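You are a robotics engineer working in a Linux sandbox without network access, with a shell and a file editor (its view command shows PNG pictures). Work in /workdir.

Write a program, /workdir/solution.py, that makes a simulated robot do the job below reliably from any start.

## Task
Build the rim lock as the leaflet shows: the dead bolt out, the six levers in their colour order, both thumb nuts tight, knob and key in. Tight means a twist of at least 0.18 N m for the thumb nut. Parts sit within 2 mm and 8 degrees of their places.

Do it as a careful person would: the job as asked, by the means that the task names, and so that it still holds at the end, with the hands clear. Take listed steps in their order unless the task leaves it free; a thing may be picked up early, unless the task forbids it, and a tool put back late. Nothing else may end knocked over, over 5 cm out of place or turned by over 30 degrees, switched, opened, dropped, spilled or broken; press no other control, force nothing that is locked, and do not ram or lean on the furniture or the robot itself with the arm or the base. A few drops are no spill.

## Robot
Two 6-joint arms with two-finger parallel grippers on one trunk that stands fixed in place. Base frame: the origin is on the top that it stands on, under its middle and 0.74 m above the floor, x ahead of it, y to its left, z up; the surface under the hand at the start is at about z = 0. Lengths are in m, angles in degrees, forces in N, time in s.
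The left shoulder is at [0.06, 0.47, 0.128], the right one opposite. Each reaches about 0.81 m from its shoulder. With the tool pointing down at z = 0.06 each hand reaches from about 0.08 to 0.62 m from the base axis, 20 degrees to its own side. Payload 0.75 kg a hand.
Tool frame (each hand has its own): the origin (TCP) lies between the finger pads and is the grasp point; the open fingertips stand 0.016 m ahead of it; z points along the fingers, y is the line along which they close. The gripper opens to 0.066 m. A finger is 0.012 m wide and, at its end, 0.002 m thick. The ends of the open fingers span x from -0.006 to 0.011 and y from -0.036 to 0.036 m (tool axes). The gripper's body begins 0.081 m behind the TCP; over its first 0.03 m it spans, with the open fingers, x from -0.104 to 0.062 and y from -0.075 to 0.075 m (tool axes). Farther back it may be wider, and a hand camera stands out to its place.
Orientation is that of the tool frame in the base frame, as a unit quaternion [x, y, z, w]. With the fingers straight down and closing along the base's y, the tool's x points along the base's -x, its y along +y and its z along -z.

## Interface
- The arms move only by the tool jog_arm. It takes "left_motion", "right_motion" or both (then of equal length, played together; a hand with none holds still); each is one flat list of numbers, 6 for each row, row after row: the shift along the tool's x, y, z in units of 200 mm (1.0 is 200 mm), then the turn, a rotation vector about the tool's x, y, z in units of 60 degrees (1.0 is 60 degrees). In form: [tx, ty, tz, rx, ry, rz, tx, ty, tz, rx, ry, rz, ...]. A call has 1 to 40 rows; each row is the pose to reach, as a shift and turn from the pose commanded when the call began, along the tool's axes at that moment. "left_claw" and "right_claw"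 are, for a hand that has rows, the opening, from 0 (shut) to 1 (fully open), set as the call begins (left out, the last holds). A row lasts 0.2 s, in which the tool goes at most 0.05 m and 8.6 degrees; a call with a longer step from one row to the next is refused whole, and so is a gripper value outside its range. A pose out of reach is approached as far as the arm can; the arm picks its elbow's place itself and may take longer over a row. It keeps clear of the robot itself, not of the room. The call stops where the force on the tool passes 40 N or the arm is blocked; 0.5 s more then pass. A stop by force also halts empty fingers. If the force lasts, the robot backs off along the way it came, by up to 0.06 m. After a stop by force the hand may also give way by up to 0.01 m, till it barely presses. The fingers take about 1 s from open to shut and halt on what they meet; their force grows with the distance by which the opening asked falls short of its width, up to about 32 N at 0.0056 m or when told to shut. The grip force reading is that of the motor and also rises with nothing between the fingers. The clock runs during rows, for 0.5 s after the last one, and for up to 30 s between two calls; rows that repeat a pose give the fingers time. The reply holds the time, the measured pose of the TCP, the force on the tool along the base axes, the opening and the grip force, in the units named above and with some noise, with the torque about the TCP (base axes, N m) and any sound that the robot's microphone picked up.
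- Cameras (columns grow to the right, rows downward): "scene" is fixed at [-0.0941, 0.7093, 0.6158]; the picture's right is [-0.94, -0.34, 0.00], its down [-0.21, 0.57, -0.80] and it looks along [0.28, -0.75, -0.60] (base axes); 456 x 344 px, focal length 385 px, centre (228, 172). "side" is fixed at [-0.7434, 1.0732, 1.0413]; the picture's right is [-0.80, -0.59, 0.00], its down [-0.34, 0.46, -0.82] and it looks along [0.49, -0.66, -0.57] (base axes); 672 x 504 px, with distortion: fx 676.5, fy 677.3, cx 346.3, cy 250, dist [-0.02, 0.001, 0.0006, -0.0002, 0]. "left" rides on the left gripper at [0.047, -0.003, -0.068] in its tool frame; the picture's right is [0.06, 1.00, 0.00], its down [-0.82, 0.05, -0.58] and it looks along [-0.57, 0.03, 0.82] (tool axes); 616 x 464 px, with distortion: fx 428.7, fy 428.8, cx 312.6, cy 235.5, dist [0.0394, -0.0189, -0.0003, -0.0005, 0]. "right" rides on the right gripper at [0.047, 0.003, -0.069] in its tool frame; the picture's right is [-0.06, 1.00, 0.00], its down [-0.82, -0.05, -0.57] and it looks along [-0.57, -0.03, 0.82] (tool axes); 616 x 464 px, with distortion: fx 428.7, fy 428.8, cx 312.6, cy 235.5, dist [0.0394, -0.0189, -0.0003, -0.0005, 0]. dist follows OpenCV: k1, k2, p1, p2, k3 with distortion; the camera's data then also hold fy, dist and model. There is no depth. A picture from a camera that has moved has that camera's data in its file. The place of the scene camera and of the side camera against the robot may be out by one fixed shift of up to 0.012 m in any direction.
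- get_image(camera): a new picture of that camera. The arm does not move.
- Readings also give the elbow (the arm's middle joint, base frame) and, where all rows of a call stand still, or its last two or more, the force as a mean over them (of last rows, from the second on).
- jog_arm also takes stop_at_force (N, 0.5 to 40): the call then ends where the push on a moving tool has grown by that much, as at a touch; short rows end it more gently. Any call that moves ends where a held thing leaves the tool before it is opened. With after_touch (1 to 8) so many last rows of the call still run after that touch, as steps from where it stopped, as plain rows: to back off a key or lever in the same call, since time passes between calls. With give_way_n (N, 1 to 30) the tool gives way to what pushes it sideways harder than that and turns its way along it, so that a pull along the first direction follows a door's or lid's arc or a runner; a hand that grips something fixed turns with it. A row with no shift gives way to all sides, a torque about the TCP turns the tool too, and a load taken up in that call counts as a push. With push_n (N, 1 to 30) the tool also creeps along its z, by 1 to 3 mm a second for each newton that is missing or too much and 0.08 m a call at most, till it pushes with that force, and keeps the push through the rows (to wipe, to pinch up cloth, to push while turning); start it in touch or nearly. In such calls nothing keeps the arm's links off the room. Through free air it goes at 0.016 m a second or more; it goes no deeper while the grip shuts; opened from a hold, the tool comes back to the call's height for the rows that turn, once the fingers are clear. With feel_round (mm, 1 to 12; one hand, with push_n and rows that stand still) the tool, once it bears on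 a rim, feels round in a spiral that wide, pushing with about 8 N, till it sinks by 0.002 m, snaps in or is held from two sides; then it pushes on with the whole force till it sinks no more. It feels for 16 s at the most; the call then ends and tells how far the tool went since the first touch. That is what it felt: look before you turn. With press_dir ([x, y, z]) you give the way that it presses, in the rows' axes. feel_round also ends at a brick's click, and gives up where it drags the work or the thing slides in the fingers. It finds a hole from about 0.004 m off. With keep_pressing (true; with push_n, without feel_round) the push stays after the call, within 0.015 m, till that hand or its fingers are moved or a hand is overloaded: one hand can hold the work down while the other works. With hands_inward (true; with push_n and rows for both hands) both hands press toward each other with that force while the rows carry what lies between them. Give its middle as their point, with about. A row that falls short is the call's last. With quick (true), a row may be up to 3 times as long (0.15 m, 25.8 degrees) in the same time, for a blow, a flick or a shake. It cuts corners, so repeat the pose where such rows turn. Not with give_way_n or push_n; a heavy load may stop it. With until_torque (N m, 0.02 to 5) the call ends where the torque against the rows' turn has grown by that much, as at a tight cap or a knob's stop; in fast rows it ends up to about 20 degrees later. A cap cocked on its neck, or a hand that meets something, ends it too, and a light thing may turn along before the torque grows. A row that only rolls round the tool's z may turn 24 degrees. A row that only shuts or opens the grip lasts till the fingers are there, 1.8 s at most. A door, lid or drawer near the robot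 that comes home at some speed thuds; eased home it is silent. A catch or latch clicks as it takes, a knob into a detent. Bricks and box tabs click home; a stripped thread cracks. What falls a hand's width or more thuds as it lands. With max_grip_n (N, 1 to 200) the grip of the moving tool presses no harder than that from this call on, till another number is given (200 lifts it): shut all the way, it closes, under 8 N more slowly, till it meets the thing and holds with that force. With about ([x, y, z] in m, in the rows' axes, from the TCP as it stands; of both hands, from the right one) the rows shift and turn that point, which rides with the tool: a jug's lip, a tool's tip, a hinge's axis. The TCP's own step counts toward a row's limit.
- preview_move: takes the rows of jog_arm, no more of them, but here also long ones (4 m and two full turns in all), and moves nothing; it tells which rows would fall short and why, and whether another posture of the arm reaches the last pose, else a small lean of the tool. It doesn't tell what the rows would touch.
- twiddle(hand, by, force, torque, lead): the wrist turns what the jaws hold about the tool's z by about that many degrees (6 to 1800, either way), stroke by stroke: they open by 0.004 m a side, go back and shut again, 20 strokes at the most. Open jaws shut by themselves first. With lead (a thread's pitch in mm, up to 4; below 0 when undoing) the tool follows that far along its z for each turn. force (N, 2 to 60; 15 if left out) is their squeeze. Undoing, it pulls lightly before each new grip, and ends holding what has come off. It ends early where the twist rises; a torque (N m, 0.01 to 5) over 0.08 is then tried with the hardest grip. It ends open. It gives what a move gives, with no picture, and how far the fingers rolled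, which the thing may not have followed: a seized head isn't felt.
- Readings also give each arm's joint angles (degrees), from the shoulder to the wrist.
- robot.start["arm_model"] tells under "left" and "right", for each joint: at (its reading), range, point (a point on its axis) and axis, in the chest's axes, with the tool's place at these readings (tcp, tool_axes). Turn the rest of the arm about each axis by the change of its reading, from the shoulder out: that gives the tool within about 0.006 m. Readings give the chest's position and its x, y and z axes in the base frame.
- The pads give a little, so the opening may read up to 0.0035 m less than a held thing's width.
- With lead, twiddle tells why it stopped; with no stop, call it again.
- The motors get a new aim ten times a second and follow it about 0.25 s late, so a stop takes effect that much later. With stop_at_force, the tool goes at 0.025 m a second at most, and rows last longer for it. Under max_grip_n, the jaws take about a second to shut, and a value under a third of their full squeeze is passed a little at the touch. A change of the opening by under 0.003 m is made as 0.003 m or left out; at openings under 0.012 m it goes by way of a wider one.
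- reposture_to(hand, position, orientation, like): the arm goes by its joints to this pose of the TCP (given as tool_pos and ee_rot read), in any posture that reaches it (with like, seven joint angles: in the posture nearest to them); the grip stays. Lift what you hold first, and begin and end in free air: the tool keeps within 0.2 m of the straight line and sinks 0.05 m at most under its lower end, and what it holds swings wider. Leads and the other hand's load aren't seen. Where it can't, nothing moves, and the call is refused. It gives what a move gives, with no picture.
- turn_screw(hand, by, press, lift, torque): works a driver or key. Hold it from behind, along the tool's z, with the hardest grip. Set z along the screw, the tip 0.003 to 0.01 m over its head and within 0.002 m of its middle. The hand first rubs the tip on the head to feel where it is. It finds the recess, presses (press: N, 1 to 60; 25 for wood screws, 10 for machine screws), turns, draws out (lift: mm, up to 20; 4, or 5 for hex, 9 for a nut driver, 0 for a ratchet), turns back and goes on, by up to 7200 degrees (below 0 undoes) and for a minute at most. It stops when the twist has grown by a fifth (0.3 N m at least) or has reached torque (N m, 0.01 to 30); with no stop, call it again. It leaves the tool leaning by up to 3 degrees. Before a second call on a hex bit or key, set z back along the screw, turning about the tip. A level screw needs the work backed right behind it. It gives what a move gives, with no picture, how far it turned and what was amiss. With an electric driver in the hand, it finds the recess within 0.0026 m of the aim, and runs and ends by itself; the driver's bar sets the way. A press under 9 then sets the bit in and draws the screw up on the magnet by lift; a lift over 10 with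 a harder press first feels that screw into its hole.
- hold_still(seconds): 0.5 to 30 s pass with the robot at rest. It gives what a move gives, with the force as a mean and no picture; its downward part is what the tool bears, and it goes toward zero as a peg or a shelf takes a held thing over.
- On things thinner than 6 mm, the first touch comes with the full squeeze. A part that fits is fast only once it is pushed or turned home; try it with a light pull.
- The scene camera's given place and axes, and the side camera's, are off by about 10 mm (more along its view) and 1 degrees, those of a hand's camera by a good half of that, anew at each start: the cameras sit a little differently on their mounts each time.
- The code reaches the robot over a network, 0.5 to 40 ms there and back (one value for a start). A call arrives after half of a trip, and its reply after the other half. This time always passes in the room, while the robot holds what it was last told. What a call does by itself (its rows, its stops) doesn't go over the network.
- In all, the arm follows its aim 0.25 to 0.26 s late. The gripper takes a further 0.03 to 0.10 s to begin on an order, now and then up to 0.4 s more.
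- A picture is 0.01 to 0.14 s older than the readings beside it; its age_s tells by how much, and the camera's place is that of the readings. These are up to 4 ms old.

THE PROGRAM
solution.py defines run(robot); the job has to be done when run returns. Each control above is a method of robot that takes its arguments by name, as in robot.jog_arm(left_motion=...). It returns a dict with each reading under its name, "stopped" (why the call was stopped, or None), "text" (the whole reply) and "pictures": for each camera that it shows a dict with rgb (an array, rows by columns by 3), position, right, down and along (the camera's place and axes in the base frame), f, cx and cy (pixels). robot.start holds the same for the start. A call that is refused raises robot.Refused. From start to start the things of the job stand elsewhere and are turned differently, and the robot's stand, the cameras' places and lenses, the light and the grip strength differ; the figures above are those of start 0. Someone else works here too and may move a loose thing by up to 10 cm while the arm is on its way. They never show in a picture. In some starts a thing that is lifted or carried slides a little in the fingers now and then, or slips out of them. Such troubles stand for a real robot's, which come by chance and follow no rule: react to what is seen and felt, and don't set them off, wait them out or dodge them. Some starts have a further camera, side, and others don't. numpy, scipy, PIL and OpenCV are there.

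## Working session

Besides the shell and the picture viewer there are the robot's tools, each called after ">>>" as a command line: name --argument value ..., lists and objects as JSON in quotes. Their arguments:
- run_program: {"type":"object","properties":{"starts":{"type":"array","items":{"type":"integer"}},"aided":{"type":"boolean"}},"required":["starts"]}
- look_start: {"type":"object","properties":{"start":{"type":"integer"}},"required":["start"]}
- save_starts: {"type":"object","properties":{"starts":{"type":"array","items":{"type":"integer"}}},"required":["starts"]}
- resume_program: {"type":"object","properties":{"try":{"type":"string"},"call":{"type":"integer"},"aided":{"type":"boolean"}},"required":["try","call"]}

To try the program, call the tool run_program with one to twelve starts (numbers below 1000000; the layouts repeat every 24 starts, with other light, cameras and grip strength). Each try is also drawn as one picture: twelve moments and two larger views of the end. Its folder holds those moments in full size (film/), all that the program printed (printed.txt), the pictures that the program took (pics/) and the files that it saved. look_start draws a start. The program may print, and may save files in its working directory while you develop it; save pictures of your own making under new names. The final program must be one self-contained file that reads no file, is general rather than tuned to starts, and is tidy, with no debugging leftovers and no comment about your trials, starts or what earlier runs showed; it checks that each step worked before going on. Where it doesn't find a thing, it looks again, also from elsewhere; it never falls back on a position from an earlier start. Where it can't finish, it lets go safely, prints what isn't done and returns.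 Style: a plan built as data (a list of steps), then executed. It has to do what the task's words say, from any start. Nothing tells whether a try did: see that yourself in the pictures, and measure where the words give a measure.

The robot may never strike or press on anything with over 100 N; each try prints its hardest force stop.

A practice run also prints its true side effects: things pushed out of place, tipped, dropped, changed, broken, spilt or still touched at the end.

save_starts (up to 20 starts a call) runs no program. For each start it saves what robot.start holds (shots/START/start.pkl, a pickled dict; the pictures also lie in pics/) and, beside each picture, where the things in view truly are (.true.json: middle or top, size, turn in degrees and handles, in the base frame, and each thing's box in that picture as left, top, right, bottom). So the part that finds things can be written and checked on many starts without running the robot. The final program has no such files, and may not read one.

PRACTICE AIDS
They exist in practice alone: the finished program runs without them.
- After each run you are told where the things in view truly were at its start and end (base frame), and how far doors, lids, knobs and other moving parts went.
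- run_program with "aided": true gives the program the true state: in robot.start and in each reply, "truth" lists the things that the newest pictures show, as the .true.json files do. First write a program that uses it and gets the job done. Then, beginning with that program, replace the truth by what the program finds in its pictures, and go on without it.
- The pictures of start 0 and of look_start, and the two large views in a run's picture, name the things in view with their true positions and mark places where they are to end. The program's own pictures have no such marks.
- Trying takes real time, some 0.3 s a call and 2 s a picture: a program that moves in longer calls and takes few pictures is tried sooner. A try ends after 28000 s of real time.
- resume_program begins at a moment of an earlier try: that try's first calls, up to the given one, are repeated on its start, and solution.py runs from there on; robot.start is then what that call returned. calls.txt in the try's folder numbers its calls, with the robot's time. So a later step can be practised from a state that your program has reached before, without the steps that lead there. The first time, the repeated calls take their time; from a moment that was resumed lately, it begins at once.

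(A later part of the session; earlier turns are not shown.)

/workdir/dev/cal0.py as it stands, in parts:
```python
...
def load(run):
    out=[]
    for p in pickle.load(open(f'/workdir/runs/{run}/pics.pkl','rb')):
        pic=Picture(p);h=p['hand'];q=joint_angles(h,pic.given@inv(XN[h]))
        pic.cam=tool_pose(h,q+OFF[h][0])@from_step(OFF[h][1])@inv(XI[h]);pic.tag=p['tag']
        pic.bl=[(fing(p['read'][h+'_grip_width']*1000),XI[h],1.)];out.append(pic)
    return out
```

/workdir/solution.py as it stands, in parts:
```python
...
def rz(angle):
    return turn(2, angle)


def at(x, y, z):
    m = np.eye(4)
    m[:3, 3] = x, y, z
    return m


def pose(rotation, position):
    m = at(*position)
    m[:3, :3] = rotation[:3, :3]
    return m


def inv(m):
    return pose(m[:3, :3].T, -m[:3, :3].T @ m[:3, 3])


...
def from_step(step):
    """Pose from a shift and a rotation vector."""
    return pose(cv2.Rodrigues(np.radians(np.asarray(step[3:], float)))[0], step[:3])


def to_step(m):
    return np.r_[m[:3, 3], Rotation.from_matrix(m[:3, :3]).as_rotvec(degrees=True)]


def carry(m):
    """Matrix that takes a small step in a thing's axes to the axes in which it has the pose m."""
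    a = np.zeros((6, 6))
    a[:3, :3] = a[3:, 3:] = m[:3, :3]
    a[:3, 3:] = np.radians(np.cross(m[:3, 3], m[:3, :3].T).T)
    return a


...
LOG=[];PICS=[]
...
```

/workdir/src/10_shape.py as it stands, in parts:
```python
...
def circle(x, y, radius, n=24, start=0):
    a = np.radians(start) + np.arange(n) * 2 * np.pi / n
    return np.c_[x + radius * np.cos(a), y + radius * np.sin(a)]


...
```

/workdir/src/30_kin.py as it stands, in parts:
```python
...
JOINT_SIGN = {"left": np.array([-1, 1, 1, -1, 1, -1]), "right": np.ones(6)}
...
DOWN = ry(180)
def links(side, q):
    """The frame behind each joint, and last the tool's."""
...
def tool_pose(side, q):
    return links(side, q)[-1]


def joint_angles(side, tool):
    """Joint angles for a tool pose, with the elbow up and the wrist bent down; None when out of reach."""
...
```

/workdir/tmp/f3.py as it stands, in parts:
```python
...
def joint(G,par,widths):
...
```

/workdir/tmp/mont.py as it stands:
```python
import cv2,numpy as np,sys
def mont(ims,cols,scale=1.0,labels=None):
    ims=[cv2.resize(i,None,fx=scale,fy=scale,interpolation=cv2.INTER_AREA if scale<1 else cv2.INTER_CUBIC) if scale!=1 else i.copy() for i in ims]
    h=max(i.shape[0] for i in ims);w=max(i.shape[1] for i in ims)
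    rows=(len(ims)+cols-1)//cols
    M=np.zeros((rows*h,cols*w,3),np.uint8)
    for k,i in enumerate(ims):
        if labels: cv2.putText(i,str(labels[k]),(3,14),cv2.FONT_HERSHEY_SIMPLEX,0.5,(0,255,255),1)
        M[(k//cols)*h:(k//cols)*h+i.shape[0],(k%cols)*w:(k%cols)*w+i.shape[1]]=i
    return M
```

View /workdir/tmp/a.png

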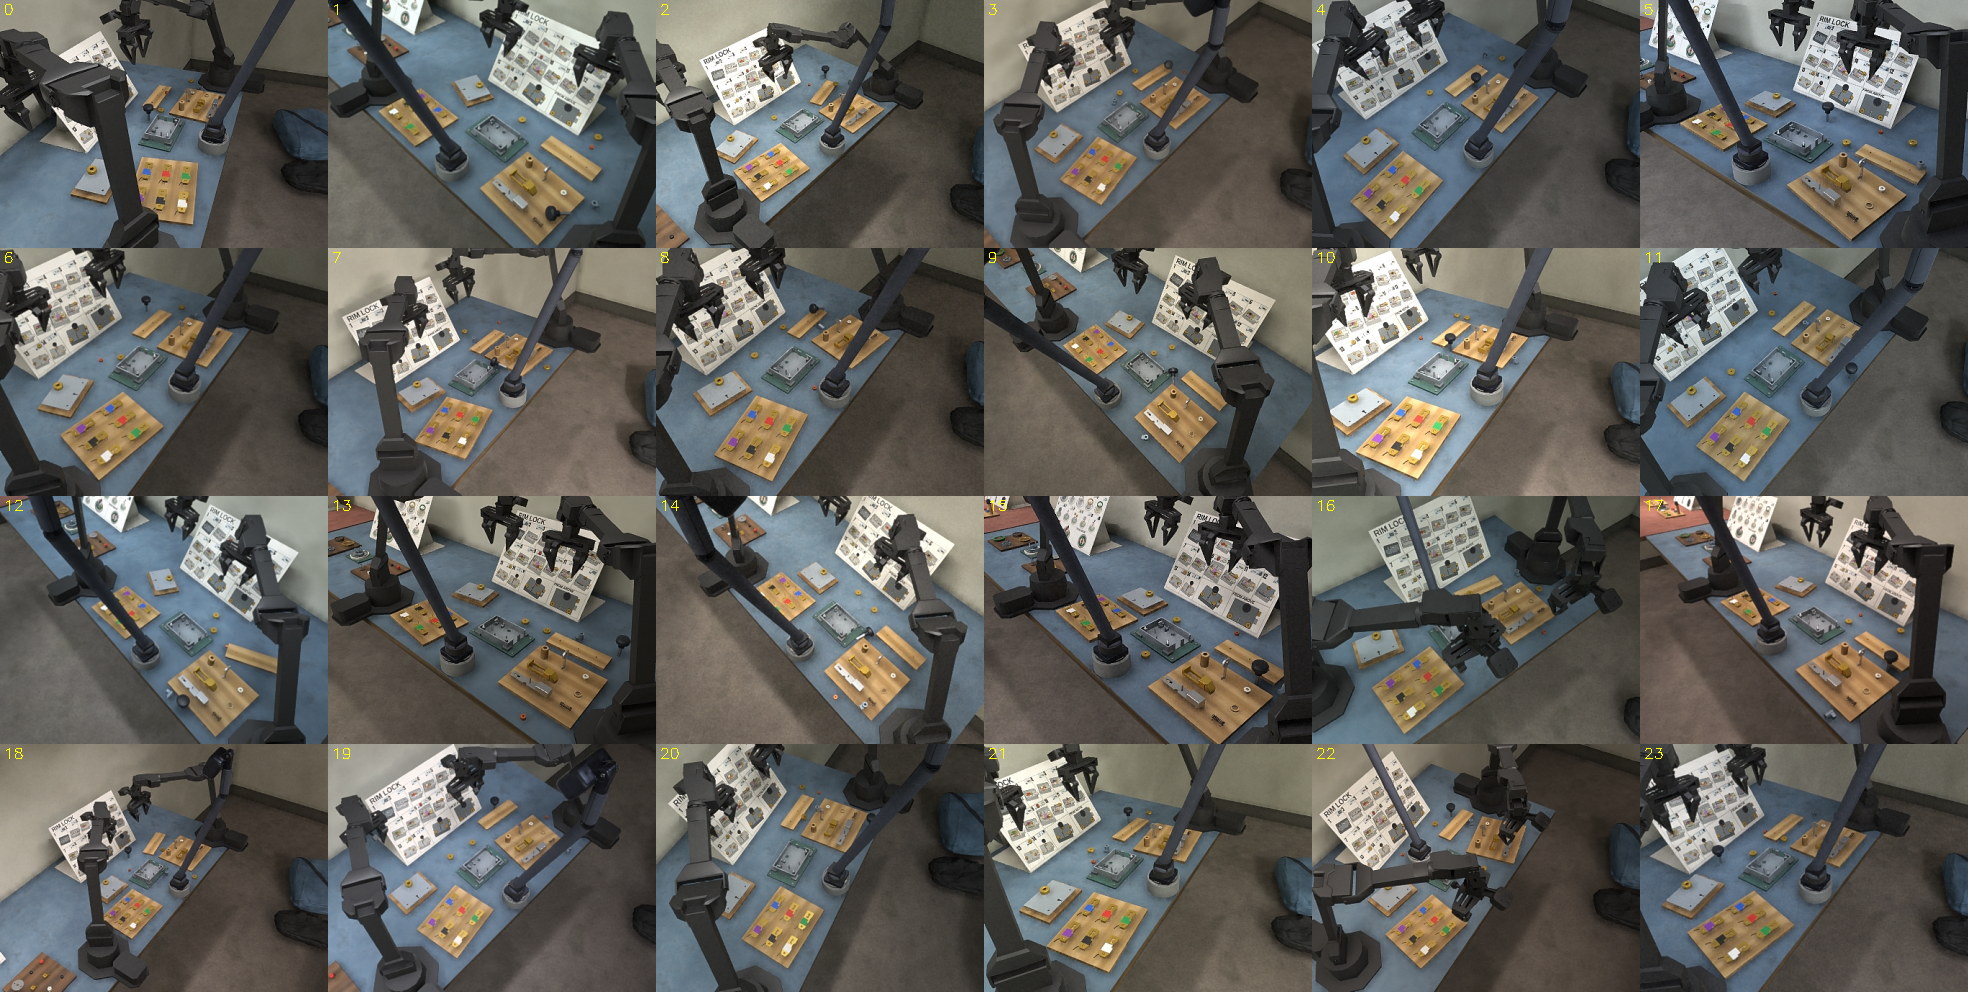

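View /workdir/tmp/b.png

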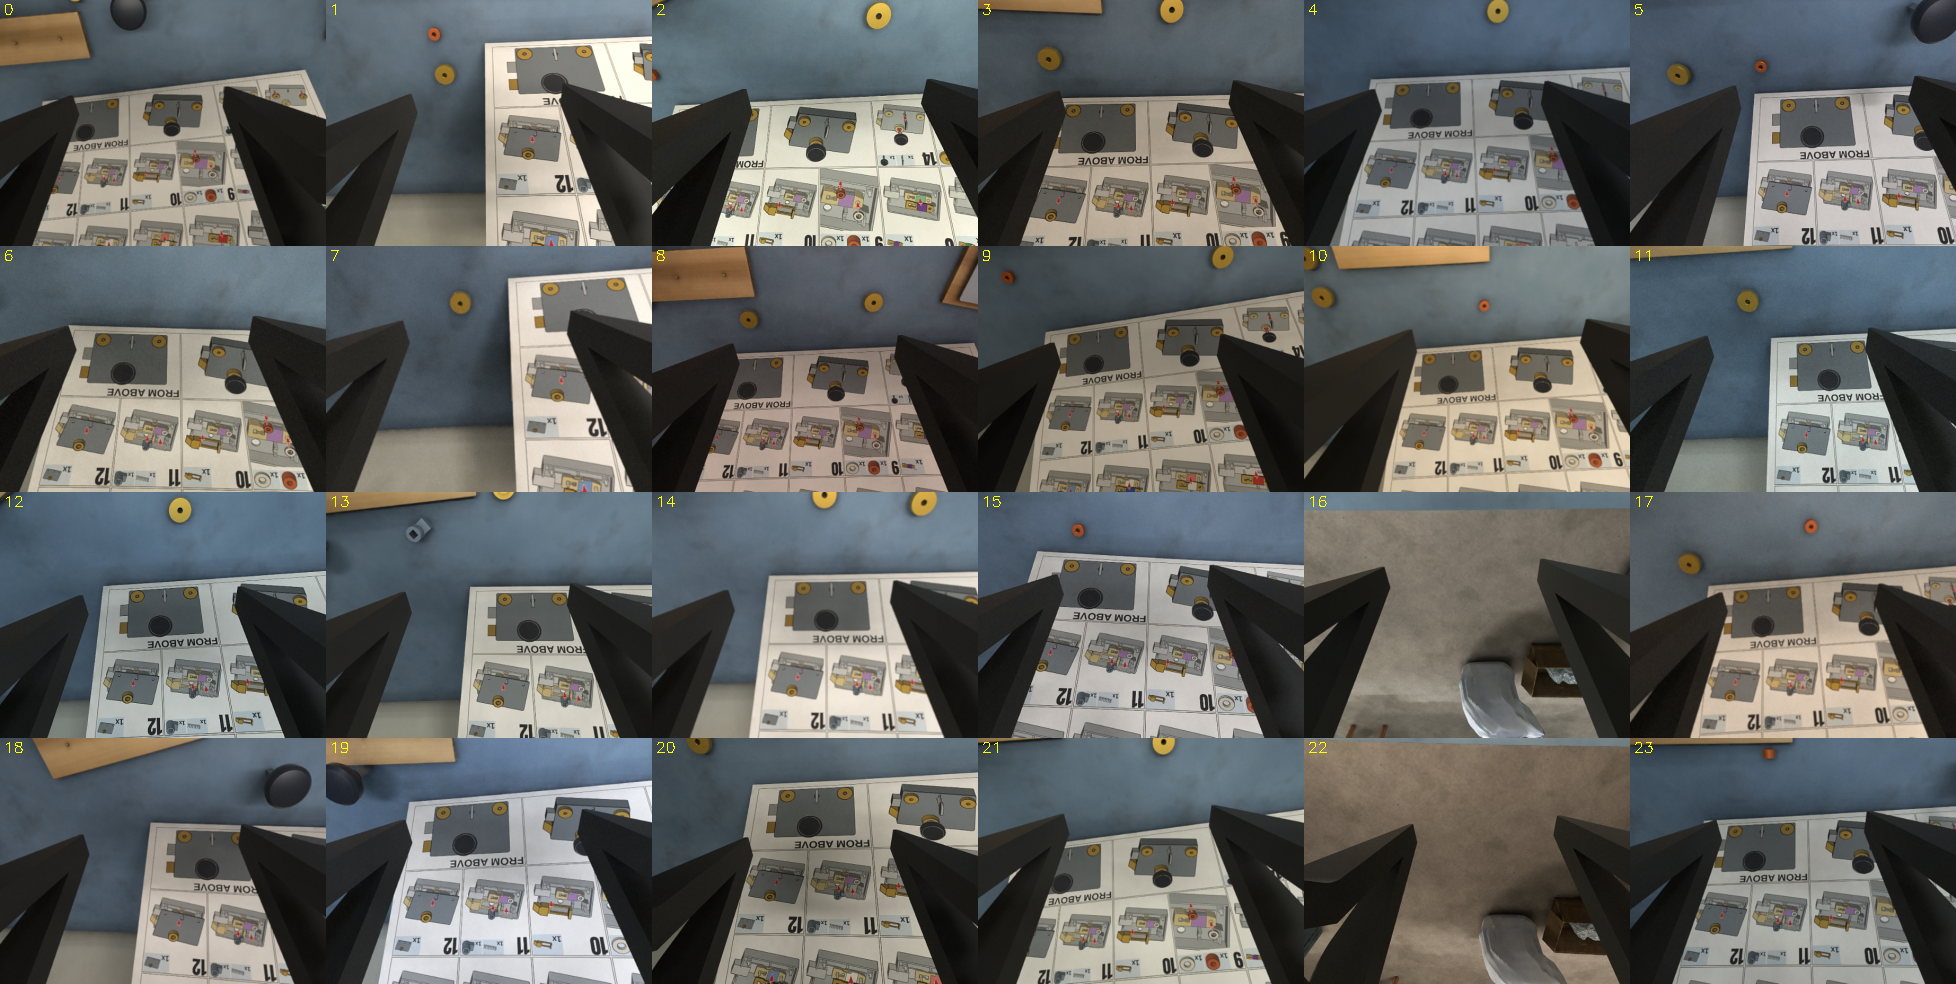

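```bash
cd /workdir; df -h . | tail -1; du -sh runs/*; ls runs/006_start0/ runs/005_start0/pics | head -20; cat runs/005_start0/pics/$(ls runs/005_start0/pics | grep json | sed -n 8p) | head -c 900; python3 -c "
import pickle
L=pickle.load(open('runs/006_start0/log.pkl','rb'))
r=L[10][2]
for k,v in r.items(): print(k,repr(v)[:300])
s=pickle.load(open('shots/0/start.pkl','rb'));print(s.keys());print({k:(v if k!='rgb' else v.shape) for k,v in s['pictures']['right'].items()})
"
```

```text
/dev/vda        252G  1.7G   80G   3% /
7.7M	runs/003_start0
58M	runs/004_start0
105M	runs/005_start0
5.1M	runs/006_start0
runs/005_start0/pics:
000_left.json
000_left.png
000_right.json
000_right.png
000_scene.json
000_scene.png
000_side.json
000_side.png
003_right.json
003_right.png
007_right.json
007_right.png
009_right.json
009_right.png
012_right.json
012_right.png
014_right.json
014_right.png
016_right.json
{"position": [0.173, -0.0587, 0.1721], "right": [-0.998, 0.0632, -0.0033], "down": [0.0504, 0.8243, 0.564], "along": [0.0384, 0.5627, -0.8258], "f": 428.7, "cx": 312.6, "cy": 235.5, "fy": 428.8, "dist": [0.0394, -0.0189, -0.0003, -0.0005, 0], "model": "radial", "age_s": 0.049}stopped None
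text "time_s: 12.1\nleft_tool_pos: [0.2327, 0.3784, 0.2318]\nleft_ee_rot: [-0.001, 1.0, -0.003, 0.003]\nleft_contact_force: [2.1, -0.3, 0.2]\nleft_wrist_torque: [0.0, -0.03, -0.04]\nleft_grip_width: 0.0661\nleft_gripper_force: 0.1\nleft_joint angles: [27.9, -31.4, 0.0, 118.3, 0.1, 92.7, 28.0]\nleft_elbow
time_s 12.1
left_tool_pos [0.2327, 0.3784, 0.2318]
left_ee_rot [-0.001, 1.0, -0.003, 0.003]
left_contact_force [2.1, -0.3, 0.2]
left_wrist_torque [0.0, -0.03, -0.04]
left_grip_width 0.0661
left_gripper_force 0.1
left_joint angles [27.9, -31.4, 0.0, 118.3, 0.1, 92.7, 28.0]
left_elbow [-0.0329, 0.5189, 0.4148]
right_tool_pos [0.1969, -0.0471, 0.1264]
right_ee_rot [-0.504, 0.863, -0.008, 0.019]
right_contact_force [1.3, 6.5, 0.9]
right_wrist_torque [-0.03, 0.06, -0.05]
right_grip_width 0.0661
right_gripper_force 0.0
right_joint angles [73.0, 17.9, 0.0, 85.4, -2.2, 75.7, 12.9]
right_elbow [0.1033, -0.328, 0.395]
right joints allow a turn about the tool's z of [160.0, -180.0]
chest position [-0.0001, -0.0, 0.128]
chest axes [[1.0, 0.0, 0.0], [0.0, 1.0, 0.0], [0.0, 0.0, 1.0]]
dict_keys(['stopped', 'text', 'time_s', 'left_tool_pos', 'left_ee_rot', 'left_contact_force', 'left_wrist_torque', 'left_grip_width', 'left_gripper_force', 'left_joint angles', 'left_elbow', 'right_tool_pos', 'right_ee_rot', 'right_contact_force', 'right_wrist_torque', 'right_grip_width', 'right_gripper_force', 'right_joint angles', 'right_elbow', 'chest position', 'chest axes', 'pictures', 'arm_model'])
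{'position': array([ 0.2387, -0.0404,  0.3362]), 'right': array([ 0.0508,  0.9984, -0.0237]), 'down': array([ 0.8244, -0.0285,  0.5652]), 'along': array([ 0.5636, -0.0482, -0.8246]), 'f': 428.7, 'cx': 312.6, 'cy': 235.5, 'fy': 428.8, 'dist': array([ 0.0394, -0.0189, -0.0003, -0.0005,  0.    ]), 'model': 'radial', 'age_s': 0.045, 'rgb': (464, 616, 3)}
```

```bash
cd /workdir; cat >> src/30_kin.py <<'EOF'
def joint_rates(frames, place):
    """The step of a thing that rides on the tool, in its own axes, for a degree of each joint."""
    back = inv(place)
    return np.array([carry(back @ f)[:, 3 + axis] for f, axis in zip(frames, (2, 1, 1, 2, 1, 2))]).T


EOF
cat > src/50_arm.py <<'EOF'
# ---------------------------------------------------------------- arms

class Snag(Exception):
    """Something went wrong that another go may mend."""


JOINT_SCATTER = np.array([0.05, 0.09, 0.09, 0.07, 0.09, 0.06])
JOINT_SETS = [np.flatnonzero(chosen) for chosen in itertools.product((0, 1), repeat=6)][1:]
FULL_OPENING = 66.0


class Arm:
    """Drives one arm in a closed loop on its readings.  Its poses are true ones, as far as they are calibrated."""

    def __init__(self, rig, side):
        self.rig, self.side = rig, side
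        self.offsets = np.zeros(15)  # shift of the shoulder, zeros of the joints, step from the tool to the hand
        self.fix = np.eye(4)  # what the last picture adds to that
        self.lag = np.array([[-0.3, -1.7, -1.0, -0.2, -0.2, -0.25],  # how far the aim leads a joint that falls
                             [0.3, -0.2, 0.0, 0.2, 0.2, 0.25]])  # and one that rises
        self.way = np.zeros(6, int)
        self.q = self.aim = self.width = self.force = None
        self.mounts = []  # the camera in the tool, as the readings have it
        self.camera = None  # the camera in the hand, as its pictures of the fingers have it
        self.held = None

    def read(self, reply):
        q = np.array(reply[self.side + "_joint angles"])[[0, 1, 3, 4, 5, 6]] * JOINT_SIGN[self.side]
        tool = pose(Rotation.from_quat(reply[self.side + "_ee_rot"]).as_matrix(),
                    np.array(reply[self.side + "_tool_pos"]) * 1000)
        frames, weights = links(self.side, q), np.repeat([1 / 0.12, 1 / 0.06], 3)
        rates = joint_rates(frames, frames[-1]) * weights[:, None]
        miss = to_step(inv(frames[-1]) @ tool) * weights
        self.q = q + np.linalg.solve(rates.T @ rates + np.eye(6) / 0.03 ** 2, rates.T @ miss)
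        self.width = reply[self.side + "_grip_width"] * 1000
        self.force = np.array(reply[self.side + "_contact_force"])

    def chain(self, q):
        """The true frames of the links and of the hand, for a reading."""
        frames = [at(*self.offsets[:3]) @ f for f in links(self.side, q + self.offsets[3:9])]
        return frames[:6] + [frames[6] @ from_step(self.offsets[9:])]

    @property
    def hand(self):
        return self.fix @ self.chain(self.q)[-1]

    def joints_for(self, hand):
        tool = at(*-self.offsets[:3]) @ inv(self.fix) @ hand @ inv(from_step(self.offsets[9:]))
        q = joint_angles(self.side, tool)
        return None if q is None else q - self.offsets[3:9]

    def take_aim(self):
        """Makes the robot's own aim a known one, with the arm staying where it is."""
        self.aim = self.q + self.lag.mean(axis=0)
        tool = tool_pose(self.side, self.aim)
        self.rig.call("reposture_to", hand=self.side, position=(tool[:3, 3] / 1000).tolist(),
                      orientation=Rotation.from_matrix(tool[:3, :3]).as_quat().tolist())

    def play(self, aims, opening=None, **options):
        """Sends aims for the joints, one row each."""
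        back, before = inv(tool_pose(self.side, self.aim)), self.q
        rows = [to_step(back @ tool_pose(self.side, aim)) / np.repeat([200, 60], 3) for aim in aims]
        options[self.side + "_motion"] = np.ravel(rows).tolist()
        if opening is not None:
            options[self.side + "_claw"] = float(np.clip(opening / FULL_OPENING, 0, 1))
        reply = self.rig.call("jog_arm", **options)
        self.aim = aims[-1]
        if reply["stopped"]:
            self.take_aim()
            raise Snag("the arm was stopped: " + str(reply["stopped"]))
        return self.q - before

    def learn_lags(self, asked, moved):
        """Friction makes each joint trail its aim by an amount that depends on the way it goes."""
        for j in np.flatnonzero(asked):
            way, sign = int(asked[j] > 0), np.sign(asked[j])
            change = self.aim[j] - self.q[j] - self.lag[way, j]
            if moved[j] * sign > 0.05:
                self.lag[way, j] += 0.7 * change
                self.lag[1 - way, j] += 0.3 * change
                self.way[j] = sign
            elif change * sign > 0:
                self.lag[way, j] += change
        middle, half = self.lag.mean(axis=0), np.maximum(np.diff(self.lag, axis=0)[0] / 2, 0.05)
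        self.lag = np.array([middle - half, middle + half])

    def lead(self, change):
        """How far the aim has to lead each joint; one that is to stand gets the middle of its dead band."""
        middle = self.lag.mean(axis=0)
        standing = middle + 0.4 * self.way * (self.lag[1] - middle)
        return np.where(change > 0, self.lag[1], np.where(change < 0, self.lag[0], standing))

    def follow(self, path, pace=1.0, **options):
        """Moves through joint postures, in as many rows as the robot's limits ask for."""
        aims, last, change = [self.aim], self.q, None
        for q in path:
            change, last = np.where(np.abs(q - last) > 0.04, q - last, 0), q
            begin, end = aims[-1], q + self.lead(change)
            coarse = [tool_pose(self.side, a) for a in np.linspace(begin, end, 7)]
            steps = np.array([to_step(inv(a) @ b) for a, b in zip(coarse, coarse[1:])])
            rows = 6 * np.linalg.norm(steps.reshape(-1, 2, 3), axis=2).max(axis=0) / (45, 8) / pace
            aims += list(np.linspace(begin, end, int(np.ceil(rows.max() + 1e-6)) + 1)[1:])
        for k in range(1, len(aims), 20):
            moved = self.play(aims[k:k + 20], **options)
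        self.learn_lags(change, moved)

    def miss(self, goal, tip):
        """The step that is left for a frame on the hand, in the goal's axes."""
        return -to_step(inv(goal) @ self.hand @ tip)

    def nudge(self, goal, tip, allowed, rows=1, **options):
        """One small move toward the goal, by the fewest joints that will do: each adds its scatter."""
        frames = self.chain(self.q)
        rates = joint_rates(frames, frames[-1] @ tip) / np.array(allowed)[:, None]
        miss, best = self.miss(goal, tip) / allowed, None
        for chosen in JOINT_SETS:
            a = rates[:, chosen]
            step = np.linalg.solve(a.T @ a + 0.05 * np.eye(len(chosen)), a.T @ miss)
            scatter = JOINT_SCATTER[chosen] * np.where(step * self.way[chosen] > 0, 1, 1.6)
            cost = np.sum((a @ step - miss) ** 2) + np.sum((a * scatter) ** 2)
            if best is None or cost < best[0]:
                best = cost, chosen, step
        change = np.zeros(6)
        change[best[1]] = best[2]
        moved = self.play(np.linspace(self.aim, self.q + change + self.lead(change), rows + 1)[1:], **options)
        self.learn_lags(change, moved)

    def settle(self, goal, tip, allowed, goes=12):
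        """Nudges until the frame on the hand is as near the goal as allowed; tells whether it is."""
        for _ in range(goes):
            if np.all(np.abs(self.miss(goal, tip)) <= allowed):
                return True
            self.nudge(goal, tip, allowed)
        return bool(np.all(np.abs(self.miss(goal, tip)) <= allowed))


EOF
cat > dev/x_ctl.py <<'EOF'
import pickle,time
class Rig0:
    def __init__(s,robot):
        s.robot=robot;s.arms={h:Arm(s,h) for h in('left','right')};s.log=[];s.tag=''
        for a in s.arms.values(): a.read(robot.start)
    def call(s,name,**kw):
        r=getattr(s.robot,name)(**kw)
        for a in s.arms.values(): a.read(r)
        s.last=r
        return r
def run(robot):
  R=Rig0(robot);LOG=[];rng=np.random.default_rng(0);t0=time.time();n=[0]
  op=Arm.play
  def play(self,aims,*a,**k):
      q0=self.q.copy();lag=self.lag.copy();m=op(self,aims,*a,**k);n[0]+=1
      LOG.append(dict(side=self.side,tag=R.tag,q0=q0,q=self.q.copy(),aims=np.array(aims),lag=lag,force=self.force,goal=R.goal,t=R.last['time_s'],torque=R.last[self.side+'_wrist_torque']));return m
  Arm.play=play;R.goal=None
  try:
    for A in R.arms.values(): A.take_aim()
    park={'left':at(200,340,230)@DOWN,'right':at(200,-340,230)@DOWN}
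    for A in R.arms.values(): A.follow([A.joints_for(park[A.side])])
    I=np.eye(4);tol=np.array([.25,.25,.7,.8,.8,.3])
    for A in R.arms.values():
        sg=1 if A.side=='right' else -1
        for k in range(10):
            G=at(170+rng.uniform(-30,30),rng.uniform(-30,30),100)@rz(90*sg+rng.uniform(-20,20)+(k%3==2)*-90*sg)@DOWN
            R.tag='far';R.goal=at(0,0,60)@G;A.follow([A.joints_for(R.goal)])
            for z in(25,12,6,3):
                R.tag=f'z{z}';R.goal=at(0,0,z)@G;A.follow([A.joints_for(R.goal)],pace=.12)
            R.tag='settle';R.goal=G;ok=A.settle(G,I,tol,20)
            for z in(-2,-4,-8,-12):
                R.tag=f'z{z}';R.goal=at(0,0,z)@G;A.nudge(R.goal,I,tol,rows=1+k%2*2)
            R.tag='grip';A.play([A.q+A.lead(np.zeros(6))]*3,opening=20+k%2*30)
            R.tag='up';R.goal=at(0,0,-7)@G;A.follow([A.joints_for(R.goal)],pace=.12)
            R.tag='up2';R.goal=at(0,0,10)@G;A.follow([A.joints_for(R.goal)],pace=.12)
        R.tag='park';A.follow([A.joints_for(park[A.side])])
  finally:
    pickle.dump(LOG,open('log.pkl','wb'));print(n,time.time()-t0)
EOF
cat src/00*.py src/30*.py src/50*.py dev/x_ctl.py > solution.py; python3 -c "import solution"
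```

```text
(no output)
```

>>> run_program --starts '[0,1]'

```text
start 0: the program ran to its end; ended at 521 s after 517 calls; force stops 0; side effects: none; picture: runs/007_start0/film.png
truly, at the start (base frame, m): dead bolt middle [0.041, -0.192, 0.031], turned -94.0 degrees; red-marked lever middle [0.099, 0.195, 0.021], turned -79.0 degrees; white-marked lever middle [0.024, 0.28, 0.021], turned -79.0 degrees; blue-marked lever middle [0.156, 0.206, 0.021], turned -79.0 degrees; black-marked lever middle [0.081, 0.291, 0.021], turned -79.0 degrees; green-marked lever middle [0.042, 0.184, 0.021], turned -79.0 degrees; purple-marked lever middle [0.137, 0.302, 0.021], turned -79.0 degrees; key bush middle [0.262, -0.268, 0.017], turned 88.0 degrees; latch bolt middle [0.097, -0.197, 0.029], turned -94.0 degrees; knob follower middle [0.132, -0.358, 0.012], turned 155.0 degrees; latch spring middle [0.035, -0.298, 0.016], turned 176.0 degrees; rim lock cover middle [0.276, 0.269, 0.03], turned -86.0 degrees; door knob middle [0.263, -0.068, 0.034], turned -87.0 degrees; pipe key middle [0.157, -0.23, 0.042], turned -94.0 degrees; thumb nut middle [0.239, -0.138, 0.007], turned 15.0 degrees; thumb nut middle [0.194, -0.426, 0.007], turned -40.0 degrees
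truly, at the end (base frame, m): dead bolt middle [0.041, -0.192, 0.031], turned -94.0 degrees; red-marked lever middle [0.099, 0.195, 0.021], turned -79.0 degrees; white-marked lever middle [0.024, 0.28, 0.021], turned -79.0 degrees; blue-marked lever middle [0.156, 0.206, 0.021], turned -79.0 degrees; black-marked lever middle [0.081, 0.291, 0.021], turned -79.0 degrees; green-marked lever middle [0.042, 0.184, 0.021], turned -79.0 degrees; purple-marked lever middle [0.137, 0.302, 0.021], turned -79.0 degrees; key bush middle [0.262, -0.268, 0.017], turned 88.0 degrees; latch bolt middle [0.097, -0.197, 0.029], turned -94.0 degrees; knob follower middle [0.132, -0.358, 0.012], turned 155.0 degrees; latch spring middle [0.035, -0.298, 0.016], turned 176.0 degrees; rim lock cover middle [0.276, 0.269, 0.03], turned -86.0 degrees; door knob middle [0.263, -0.068, 0.034], turned -87.0 degrees; pipe key middle [0.157, -0.23, 0.042], turned -94.0 degrees; thumb nut middle [0.239, -0.138, 0.007], turned 15.0 degrees; thumb nut middle [0.194, -0.426, 0.007], turned -40.0 degrees
[515] 255.50560688972473

start 1: the program ran to its end; ended at 485 s after 482 calls; force stops 0; side effects: none; picture: runs/007_start1/film.png
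truly, at the start (base frame, m): dead bolt middle [0.043, -0.191, 0.031], turned -94.0 degrees; red-marked lever middle [0.062, 0.211, 0.021], turned -91.0 degrees; white-marked lever middle [0.006, 0.31, 0.021], turned -91.0 degrees; blue-marked lever middle [0.12, 0.209, 0.021], turned -91.0 degrees; black-marked lever middle [0.064, 0.309, 0.021], turned -91.0 degrees; green-marked lever middle [0.004, 0.212, 0.021], turned -91.0 degrees; purple-marked lever middle [0.122, 0.307, 0.021], turned -91.0 degrees; packing washer middle [0.155, -0.295, 0.022], turned -94.0 degrees; key bush middle [0.37, -0.261, 0.005], turned 47.0 degrees; latch bolt middle [0.099, -0.195, 0.029], turned -94.0 degrees; knob follower middle [0.189, -0.377, 0.012], turned 152.0 degrees; latch spring middle [0.037, -0.297, 0.016], turned 176.0 degrees; rim lock cover middle [0.286, 0.214, 0.03], turned -109.0 degrees; door knob middle [0.092, -0.323, 0.025], turned 143.0 degrees; pipe key middle [0.159, -0.228, 0.042], turned -94.0 degrees; thumb nut middle [0.418, -0.254, 0.007], turned 127.0 degrees
truly, at the end (base frame, m): dead bolt middle [0.043, -0.191, 0.031], turned -94.0 degrees; red-marked lever middle [0.062, 0.211, 0.021], turned -91.0 degrees; white-marked lever middle [0.006, 0.31, 0.021], turned -91.0 degrees; blue-marked lever middle [0.12, 0.209, 0.021], turned -91.0 degrees; black-marked lever middle [0.064, 0.309, 0.021], turned -91.0 degrees; green-marked lever middle [0.004, 0.212, 0.021], turned -91.0 degrees; purple-marked lever middle [0.122, 0.307, 0.021], turned -91.0 degrees; packing washer middle [0.155, -0.295, 0.022], turned -94.0 degrees; key bush middle [0.37, -0.261, 0.005], turned 47.0 degrees; latch bolt middle [0.099, -0.195, 0.029], turned -94.0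 degrees; knob follower middle [0.189, -0.377, 0.012], turned 152.0 degrees; latch spring middle [0.037, -0.297, 0.016], turned 176.0 degrees; rim lock cover middle [0.286, 0.214, 0.03], turned -109.0 degrees; door knob middle [0.092, -0.323, 0.025], turned 143.0 degrees; pipe key middle [0.159, -0.228, 0.042], turned -94.0 degrees; thumb nut middle [0.418, -0.254, 0.007], turned 127.0 degrees
[480] 231.308842420578
```

```bash
ls /workdir/runs
```

```text
003_start0
004_start0
005_start0
006_start0
007_start0
007_start1
```

```bash
cd /workdir; cat > tmp/c3.py <<'EOF'
exec(open('/workdir/dev/lib.py').read())
for run in sys.argv[1:]:
  L=pickle.load(open(f'runs/{run}/log.pkl','rb'))
  for side in('left','right'):
    print(run,side)
    E={}
    prev=None;ns=[]
    for l in L:
        if l['side']!=side or l['goal'] is None: continue
        e=to_step(inv(l['goal'])@tool_pose(side,l['q']))
        if l['tag']=='grip': e=to_step(inv(tool_pose(side,l['q0']))@tool_pose(side,l['q']))
        if l['tag']=='settle':
            if prev!='settle': ns.append(0)
            ns[-1]+=1
        prev=l['tag']
        E.setdefault(l['tag'],[]).append(e)
    for t,e in E.items():
        e=np.array(e)
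        if t!='park': print(f'{t:7s}',len(e),'mean',e.mean(0),'rms',np.sqrt((e**2).mean(0)),'max',np.abs(e).max(0)[:3])
    print(ns, l['lag'].ravel())
EOF
python3 tmp/c3.py 007_start0 007_start1
```

```text
007_start0 left
far     10 mean [-0.49 -0.36  0.97 -0.06 -0.01  0.12] rms [1.39 1.87 2.86 0.17 0.25 0.27] max [3.29 3.09 6.47]
z25     10 mean [0.05 0.15 1.54 0.09 0.08 0.02] rms [0.96 1.65 2.23 0.3  0.3  0.28] max [1.94 2.81 5.53]
z12     10 mean [ 0.37 -0.11  0.81  0.1   0.12 -0.09] rms [0.87 0.72 1.25 0.2  0.17 0.22] max [1.76 1.49 2.42]
z6      10 mean [ 0.06  0.07  0.55  0.02  0.02 -0.07] rms [0.8  0.67 1.34 0.12 0.26 0.18] max [1.3  1.18 3.31]
z3      10 mean [-0.01 -0.23  0.29 -0.02 -0.04  0.06] rms [0.7  0.54 2.07 0.17 0.25 0.2 ] max [1.78 1.1  4.97]
settle  142 mean [ 0.33 -0.03  0.24 -0.08 -0.26 -0.01] rms [0.9  0.62 1.03 0.38 0.61 0.13] max [4.46 2.   4.24]
z-2     10 mean [-0.38 -0.02 -0.14 -0.08 -0.23 -0.03] rms [0.85 0.54 1.44 0.49 0.69 0.05] max [1.75 1.   2.4 ]
z-4     10 mean [ 0.29  0.23 -0.03 -0.23  0.05 -0.01] rms [0.79 0.51 1.12 0.55 0.63 0.06] max [1.44 1.17 1.75]
z-8     10 mean [-0.2   0.12 -0.03 -0.28  0.11  0.  ] rms [0.76 0.53 1.47 0.66 0.52 0.09] max [1.78 0.95 3.21]
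z-12    10 mean [ 0.16 -0.    0.06 -0.22  0.32  0.02] rms [0.6  0.48 1.03 0.66 0.72 0.06] max [1.21 1.14 1.76]
grip    10 mean [ 0.24  0.12  0.71 -0.05  0.06  0.01] rms [0.82 0.56 1.23 0.16 0.22 0.05] max [1.82 1.35 3.02]
up      10 mean [ 0.01 -0.01 -0.43  0.03  0.12  0.  ] rms [0.88 0.88 1.83 0.25 0.35 0.14] max [1.64 1.63 2.67]
up2     10 mean [ 0.19  0.18 -1.14  0.01 -0.06  0.06] rms [0.66 0.94 1.76 0.23 0.16 0.13] max [1.22 1.89 4.72]
[20, 1, 1, 6, 20, 20, 20, 14, 20, 20] [-0.42 -2.06 -1.1  -0.01 -0.39 -0.64  0.18 -0.54 -0.2   0.38 -0.06  0.12]
007_start0 right
far     10 mean [ 0.09  0.68  0.65 -0.06  0.06 -0.01] rms [1.54 2.31 3.12 0.2  0.25 0.24] max [3.91 7.14 7.87]
z25     10 mean [-0.03 -0.5   1.91 -0.06  0.04  0.04] rms [1.12 1.44 3.07 0.13 0.24 0.26] max [2.18 3.97 7.11]
z12     10 mean [ 0.03 -0.2  -0.01  0.02  0.04  0.05] rms [0.78 1.26 1.1  0.17 0.18 0.2 ] max [1.3  3.74 1.88]
z6      10 mean [ 0.55  0.33 -0.09 -0.04 -0.02 -0.04] rms [0.9  0.66 1.91 0.15 0.27 0.13] max [1.93 1.32 5.13]
z3      10 mean [-0.08  0.01  0.06  0.04  0.   -0.03] rms [0.52 0.64 1.15 0.15 0.16 0.11] max [1.06 1.27 1.86]
settle  129 mean [ 0.03  0.02  0.1  -0.07  0.09 -0.  ] rms [0.62 0.59 0.93 0.52 0.33 0.14] max [2.03 1.94 3.35]
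z-2     10 mean [-0.17  0.07  0.53  0.09  0.21 -0.01] rms [0.55 0.54 1.09 0.56 0.5  0.12] max [0.89 0.76 1.68]
z-4     10 mean [-0.12  0.06 -0.03  0.09  0.27 -0.  ] rms [0.57 0.61 1.02 0.52 0.65 0.09] max [1.6  1.01 1.73]
z-8     10 mean [-0.57 -0.14 -0.62  0.19  0.37  0.02] rms [0.84 0.78 1.31 0.73 0.77 0.19] max [1.49 1.66 2.12]
z-12    10 mean [-0.14  0.01  0.3   0.18  0.65 -0.03] rms [0.56 0.69 1.86 0.58 1.   0.13] max [1.27 1.72 3.6 ]
grip    10 mean [-0.02 -0.07  0.23  0.01  0.02 -0.  ] rms [0.74 0.36 0.69 0.1  0.18 0.04] max [1.7  0.75 1.26]
up      10 mean [-0.29 -0.25 -0.66  0.04  0.05  0.09] rms [1.45 1.15 1.55 0.22 0.35 0.17] max [2.26 2.44 3.67]
up2     10 mean [ 0.07 -0.33 -0.58  0.07  0.04 -0.05] rms [1.16 1.19 1.16 0.2  0.33 0.21] max [2.04 2.63 2.41]
[7, 16, 5, 12, 20, 20, 14, 6, 9, 20] [-0.42 -2.06 -1.1  -0.01 -0.39 -0.64  0.18 -0.54 -0.2   0.38 -0.06  0.12]
007_start1 left
far     10 mean [ 0.29 -0.23  0.6  -0.05  0.05  0.13] rms [0.58 0.54 2.2  0.22 0.28 0.26] max [1.03 1.02 6.02]
z25     10 mean [-0.29 -0.36  0.05  0.22 -0.   -0.03] rms [0.46 0.58 1.61 0.3  0.25 0.22] max [0.91 1.1  3.48]
z12     10 mean [ 0.04  0.05 -0.09  0.01  0.06 -0.11] rms [0.54 0.48 0.76 0.17 0.18 0.16] max [0.99 0.96 1.7 ]
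z6      10 mean [ 0.09  0.15  0.08  0.03 -0.    0.04] rms [0.35 0.56 0.97 0.12 0.17 0.18] max [0.79 1.19 2.25]
z3      10 mean [ 0.2   0.08  0.29 -0.02  0.    0.07] rms [0.52 0.45 0.8  0.15 0.12 0.26] max [0.99 1.06 1.77]
settle  125 mean [-0.14 -0.09  0.16  0.03  0.22 -0.01] rms [0.57 0.55 0.7  0.31 0.53 0.14] max [1.53 1.54 1.71]
z-2     10 mean [-0.26 -0.26 -0.04  0.15  0.21  0.04] rms [0.61 0.45 1.05 0.32 0.58 0.08] max [1.1  0.87 1.7 ]
z-4     10 mean [ 0.19  0.03  0.32  0.02  0.45 -0.03] rms [0.45 0.42 0.9  0.42 0.83 0.17] max [1.28 0.87 2.13]
z-8     10 mean [ 0.2  -0.02  0.37 -0.03  0.69 -0.03] rms [0.55 0.59 1.51 0.64 1.   0.06] max [1.24 0.99 3.28]
z-12    10 mean [ 0.01 -0.03 -0.38  0.04  0.66 -0.03] rms [0.56 0.51 0.95 0.68 0.93 0.06] max [1.18 0.98 1.57]
grip    10 mean [0.04 0.07 0.53 0.02 0.04 0.02] rms [0.46 0.33 0.95 0.08 0.16 0.06] max [0.81 0.68 2.45]
up      10 mean [ 0.6   0.07  0.72 -0.01  0.19 -0.03] rms [0.85 0.32 1.98 0.15 0.34 0.08] max [1.5  0.62 5.71]
up2     10 mean [-0.07 -0.01  0.03  0.03  0.03  0.02] rms [0.45 0.43 1.06 0.17 0.16 0.13] max [0.75 0.7  2.23]
[20, 20, 4, 20, 20, 20, 3, 7, 9, 2] [-0.29 -2.12 -0.66 -0.11 -0.13 -0.49  0.22 -0.5   0.05  0.26 -0.02  0.25]
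007_start1 right
far     10 mean [ 0.04 -0.32  0.88 -0.02  0.    0.01] rms [0.59 0.94 1.82 0.15 0.17 0.14] max [1.19 2.25 4.25]
z25     10 mean [-0.25 -0.24  0.65  0.01  0.02  0.04] rms [0.65 0.87 1.94 0.18 0.17 0.22] max [1.54 1.53 4.46]
z12     10 mean [ 0.02  0.22  0.08 -0.04  0.01 -0.06] rms [0.56 0.88 0.5  0.21 0.08 0.13] max [1.21 2.27 0.79]
z6      10 mean [ 0.12 -0.07  0.16 -0.02 -0.02  0.04] rms [0.42 0.41 1.1  0.1  0.12 0.25] max [0.82 0.75 2.43]
z3      10 mean [ 0.21 -0.16  0.13  0.01  0.04  0.01] rms [0.53 0.38 0.59 0.11 0.18 0.14] max [0.79 0.83 1.34]
settle  111 mean [-0.06  0.    0.09  0.1   0.09  0.01] rms [0.68 0.46 0.78 0.25 0.56 0.16] max [2.3  1.37 2.11]
z-2     10 mean [-0.17 -0.04  0.2   0.18  0.05 -0.03] rms [0.5  0.48 0.48 0.37 0.57 0.12] max [1.12 1.1  0.85]
z-4     10 mean [ 0.21  0.12  0.16  0.18  0.26 -0.02] rms [0.72 0.51 1.3  0.39 0.56 0.11] max [1.73 0.77 3.  ]
z-8     10 mean [ 0.03 -0.29  0.29  0.34  0.47  0.06] rms [0.98 0.7  1.72 0.65 0.73 0.21] max [1.71 1.48 3.64]
z-12    10 mean [-0.26  0.03 -0.41  0.23  0.46  0.07] rms [0.82 0.39 1.16 0.54 0.67 0.17] max [1.51 0.88 2.81]
grip    10 mean [ 0.17 -0.06  0.79  0.03  0.05 -0.09] rms [0.59 0.46 1.1  0.15 0.21 0.18] max [1.28 1.04 2.63]
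up      10 mean [ 0.56  0.22  0.71 -0.01  0.18 -0.  ] rms [1.   0.97 1.91 0.15 0.32 0.18] max [1.95 1.94 4.3 ]
up2     10 mean [ 0.19  0.09 -0.5   0.03  0.06 -0.04] rms [0.37 0.58 1.52 0.13 0.25 0.18] max [0.59 0.97 2.72]
[4, 7, 1, 7, 11, 20, 20, 20, 1, 20] [-0.29 -2.12 -0.66 -0.11 -0.13 -0.49  0.22 -0.5   0.05  0.26 -0.02  0.25]
```

```bash
cd /workdir; cat > tmp/c4.py <<'EOF'
exec(open('/workdir/dev/lib.py').read())
import matplotlib; matplotlib.use('Agg'); import matplotlib.pyplot as plt
L=[l for l in pickle.load(open(f'runs/{sys.argv[1]}/log.pkl','rb')) if l['side']==sys.argv[2]]
fig,ax=plt.subplots(3,2,figsize=(18,12))
for j in range(6):
    a=ax.flat[j]
    e=np.array([l['aims'][-1][j]-l['q'][j] for l in L]);m=np.array([l['q'][j]-l['q0'][j] for l in L])
    k=np.arange(len(L))
    a.plot(k,e,'k-',lw=.3)
    a.scatter(k[m>.06],e[m>.06],c='r',s=8+30*np.minimum(m[m>.06],1));a.scatter(k[m<-.06],e[m<-.06],c='b',s=8+30*np.minimum(-m[m<-.06],1));a.scatter(k[abs(m)<=.06],e[abs(m)<=.06],c='g',s=5)
    a.set_title(f'q{j+1}')
plt.tight_layout();plt.savefig('tmp/a.png',dpi=90)
EOF
python3 tmp/c4.py 007_start0 left
```

```text
Traceback (most recent call last):
  File "/workdir/tmp/c4.py", line 2, in <module>
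    import matplotlib; matplotlib.use('Agg'); import matplotlib.pyplot as plt
    ^^^^^^^^^^^^^^^^^
ModuleNotFoundError: No module named 'matplotlib'
```

```bash
cd /workdir; cat >> dev/lib.py <<'EOF'
def plot(series,w=900,h=330,title='',ylim=None,xlim=None):
    """series: (x,y,colour,radius or 0 for line)"""
    im=np.full((h,w,3),255,np.uint8)
    X=np.concatenate([s[0] for s in series]);Y=np.concatenate([s[1] for s in series])
    x0,x1=xlim or (X.min(),X.max());y0,y1=ylim or (Y.min(),Y.max())
    P=lambda x,y:(int(40+(x-x0)/(x1-x0+1e-9)*(w-50)),int(h-20-(y-y0)/(y1-y0+1e-9)*(h-35)))
    for lo,hi,ax in((y0,y1,1),(x0,x1,0)):
        st=10**np.floor(np.log10((hi-lo)/4+1e-9));st*=5 if (hi-lo)/st>20 else 2 if (hi-lo)/st>10 else 1
        for v in np.arange(np.ceil(lo/st)*st,hi,st):
            a,b=(P(x0,v),P(x1,v)) if ax else (P(v,y0),P(v,y1));cv2.line(im,a,b,(220,220,220));cv2.putText(im,f'{v:.3g}' if abs(v)>1e-9 else '0',(0,a[1]+4) if ax else (a[0]-8,h-4),0,.4,(0,0,0))
    for x,y,c,r in series:
        p=[P(a,b) for a,b in zip(x,y)]
        if np.isscalar(r) and r==0:
            for a,b in zip(p,p[1:]): cv2.line(im,a,b,c,1,cv2.LINE_AA)
        else:
            for a,rr in zip(p,np.broadcast_to(r,len(p))): cv2.circle(im,a,int(rr),c,-1,cv2.LINE_AA)
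    cv2.putText(im,title,(45,12),0,.5,(0,0,0));return im
EOF
cat > tmp/c4.py <<'EOF'
exec(open('/workdir/dev/lib.py').read())
L=[l for l in pickle.load(open(f'runs/{sys.argv[1]}/log.pkl','rb')) if l['side']==sys.argv[2]][:170]
ims=[]
for j in range(6):
    e=np.array([l['aims'][-1][j]-l['q'][j] for l in L]);m=np.array([l['q'][j]-l['q0'][j] for l in L])
    k=np.arange(len(L));r=2+3*np.minimum(abs(m),1)
    ims.append(plot([(k,e,(180,180,180),0)]+[(k[s],e[s],c,r[s]) for s,c in((m>.06,(0,0,255)),(m<-.06,(255,0,0)),(abs(m)<=.06,(0,160,0)))],title=f'q{j+1}'))
cv2.imwrite('tmp/a.png',mont(ims,2))
EOF
python3 tmp/c4.py 007_start0 left
```

```text
(no output)
```

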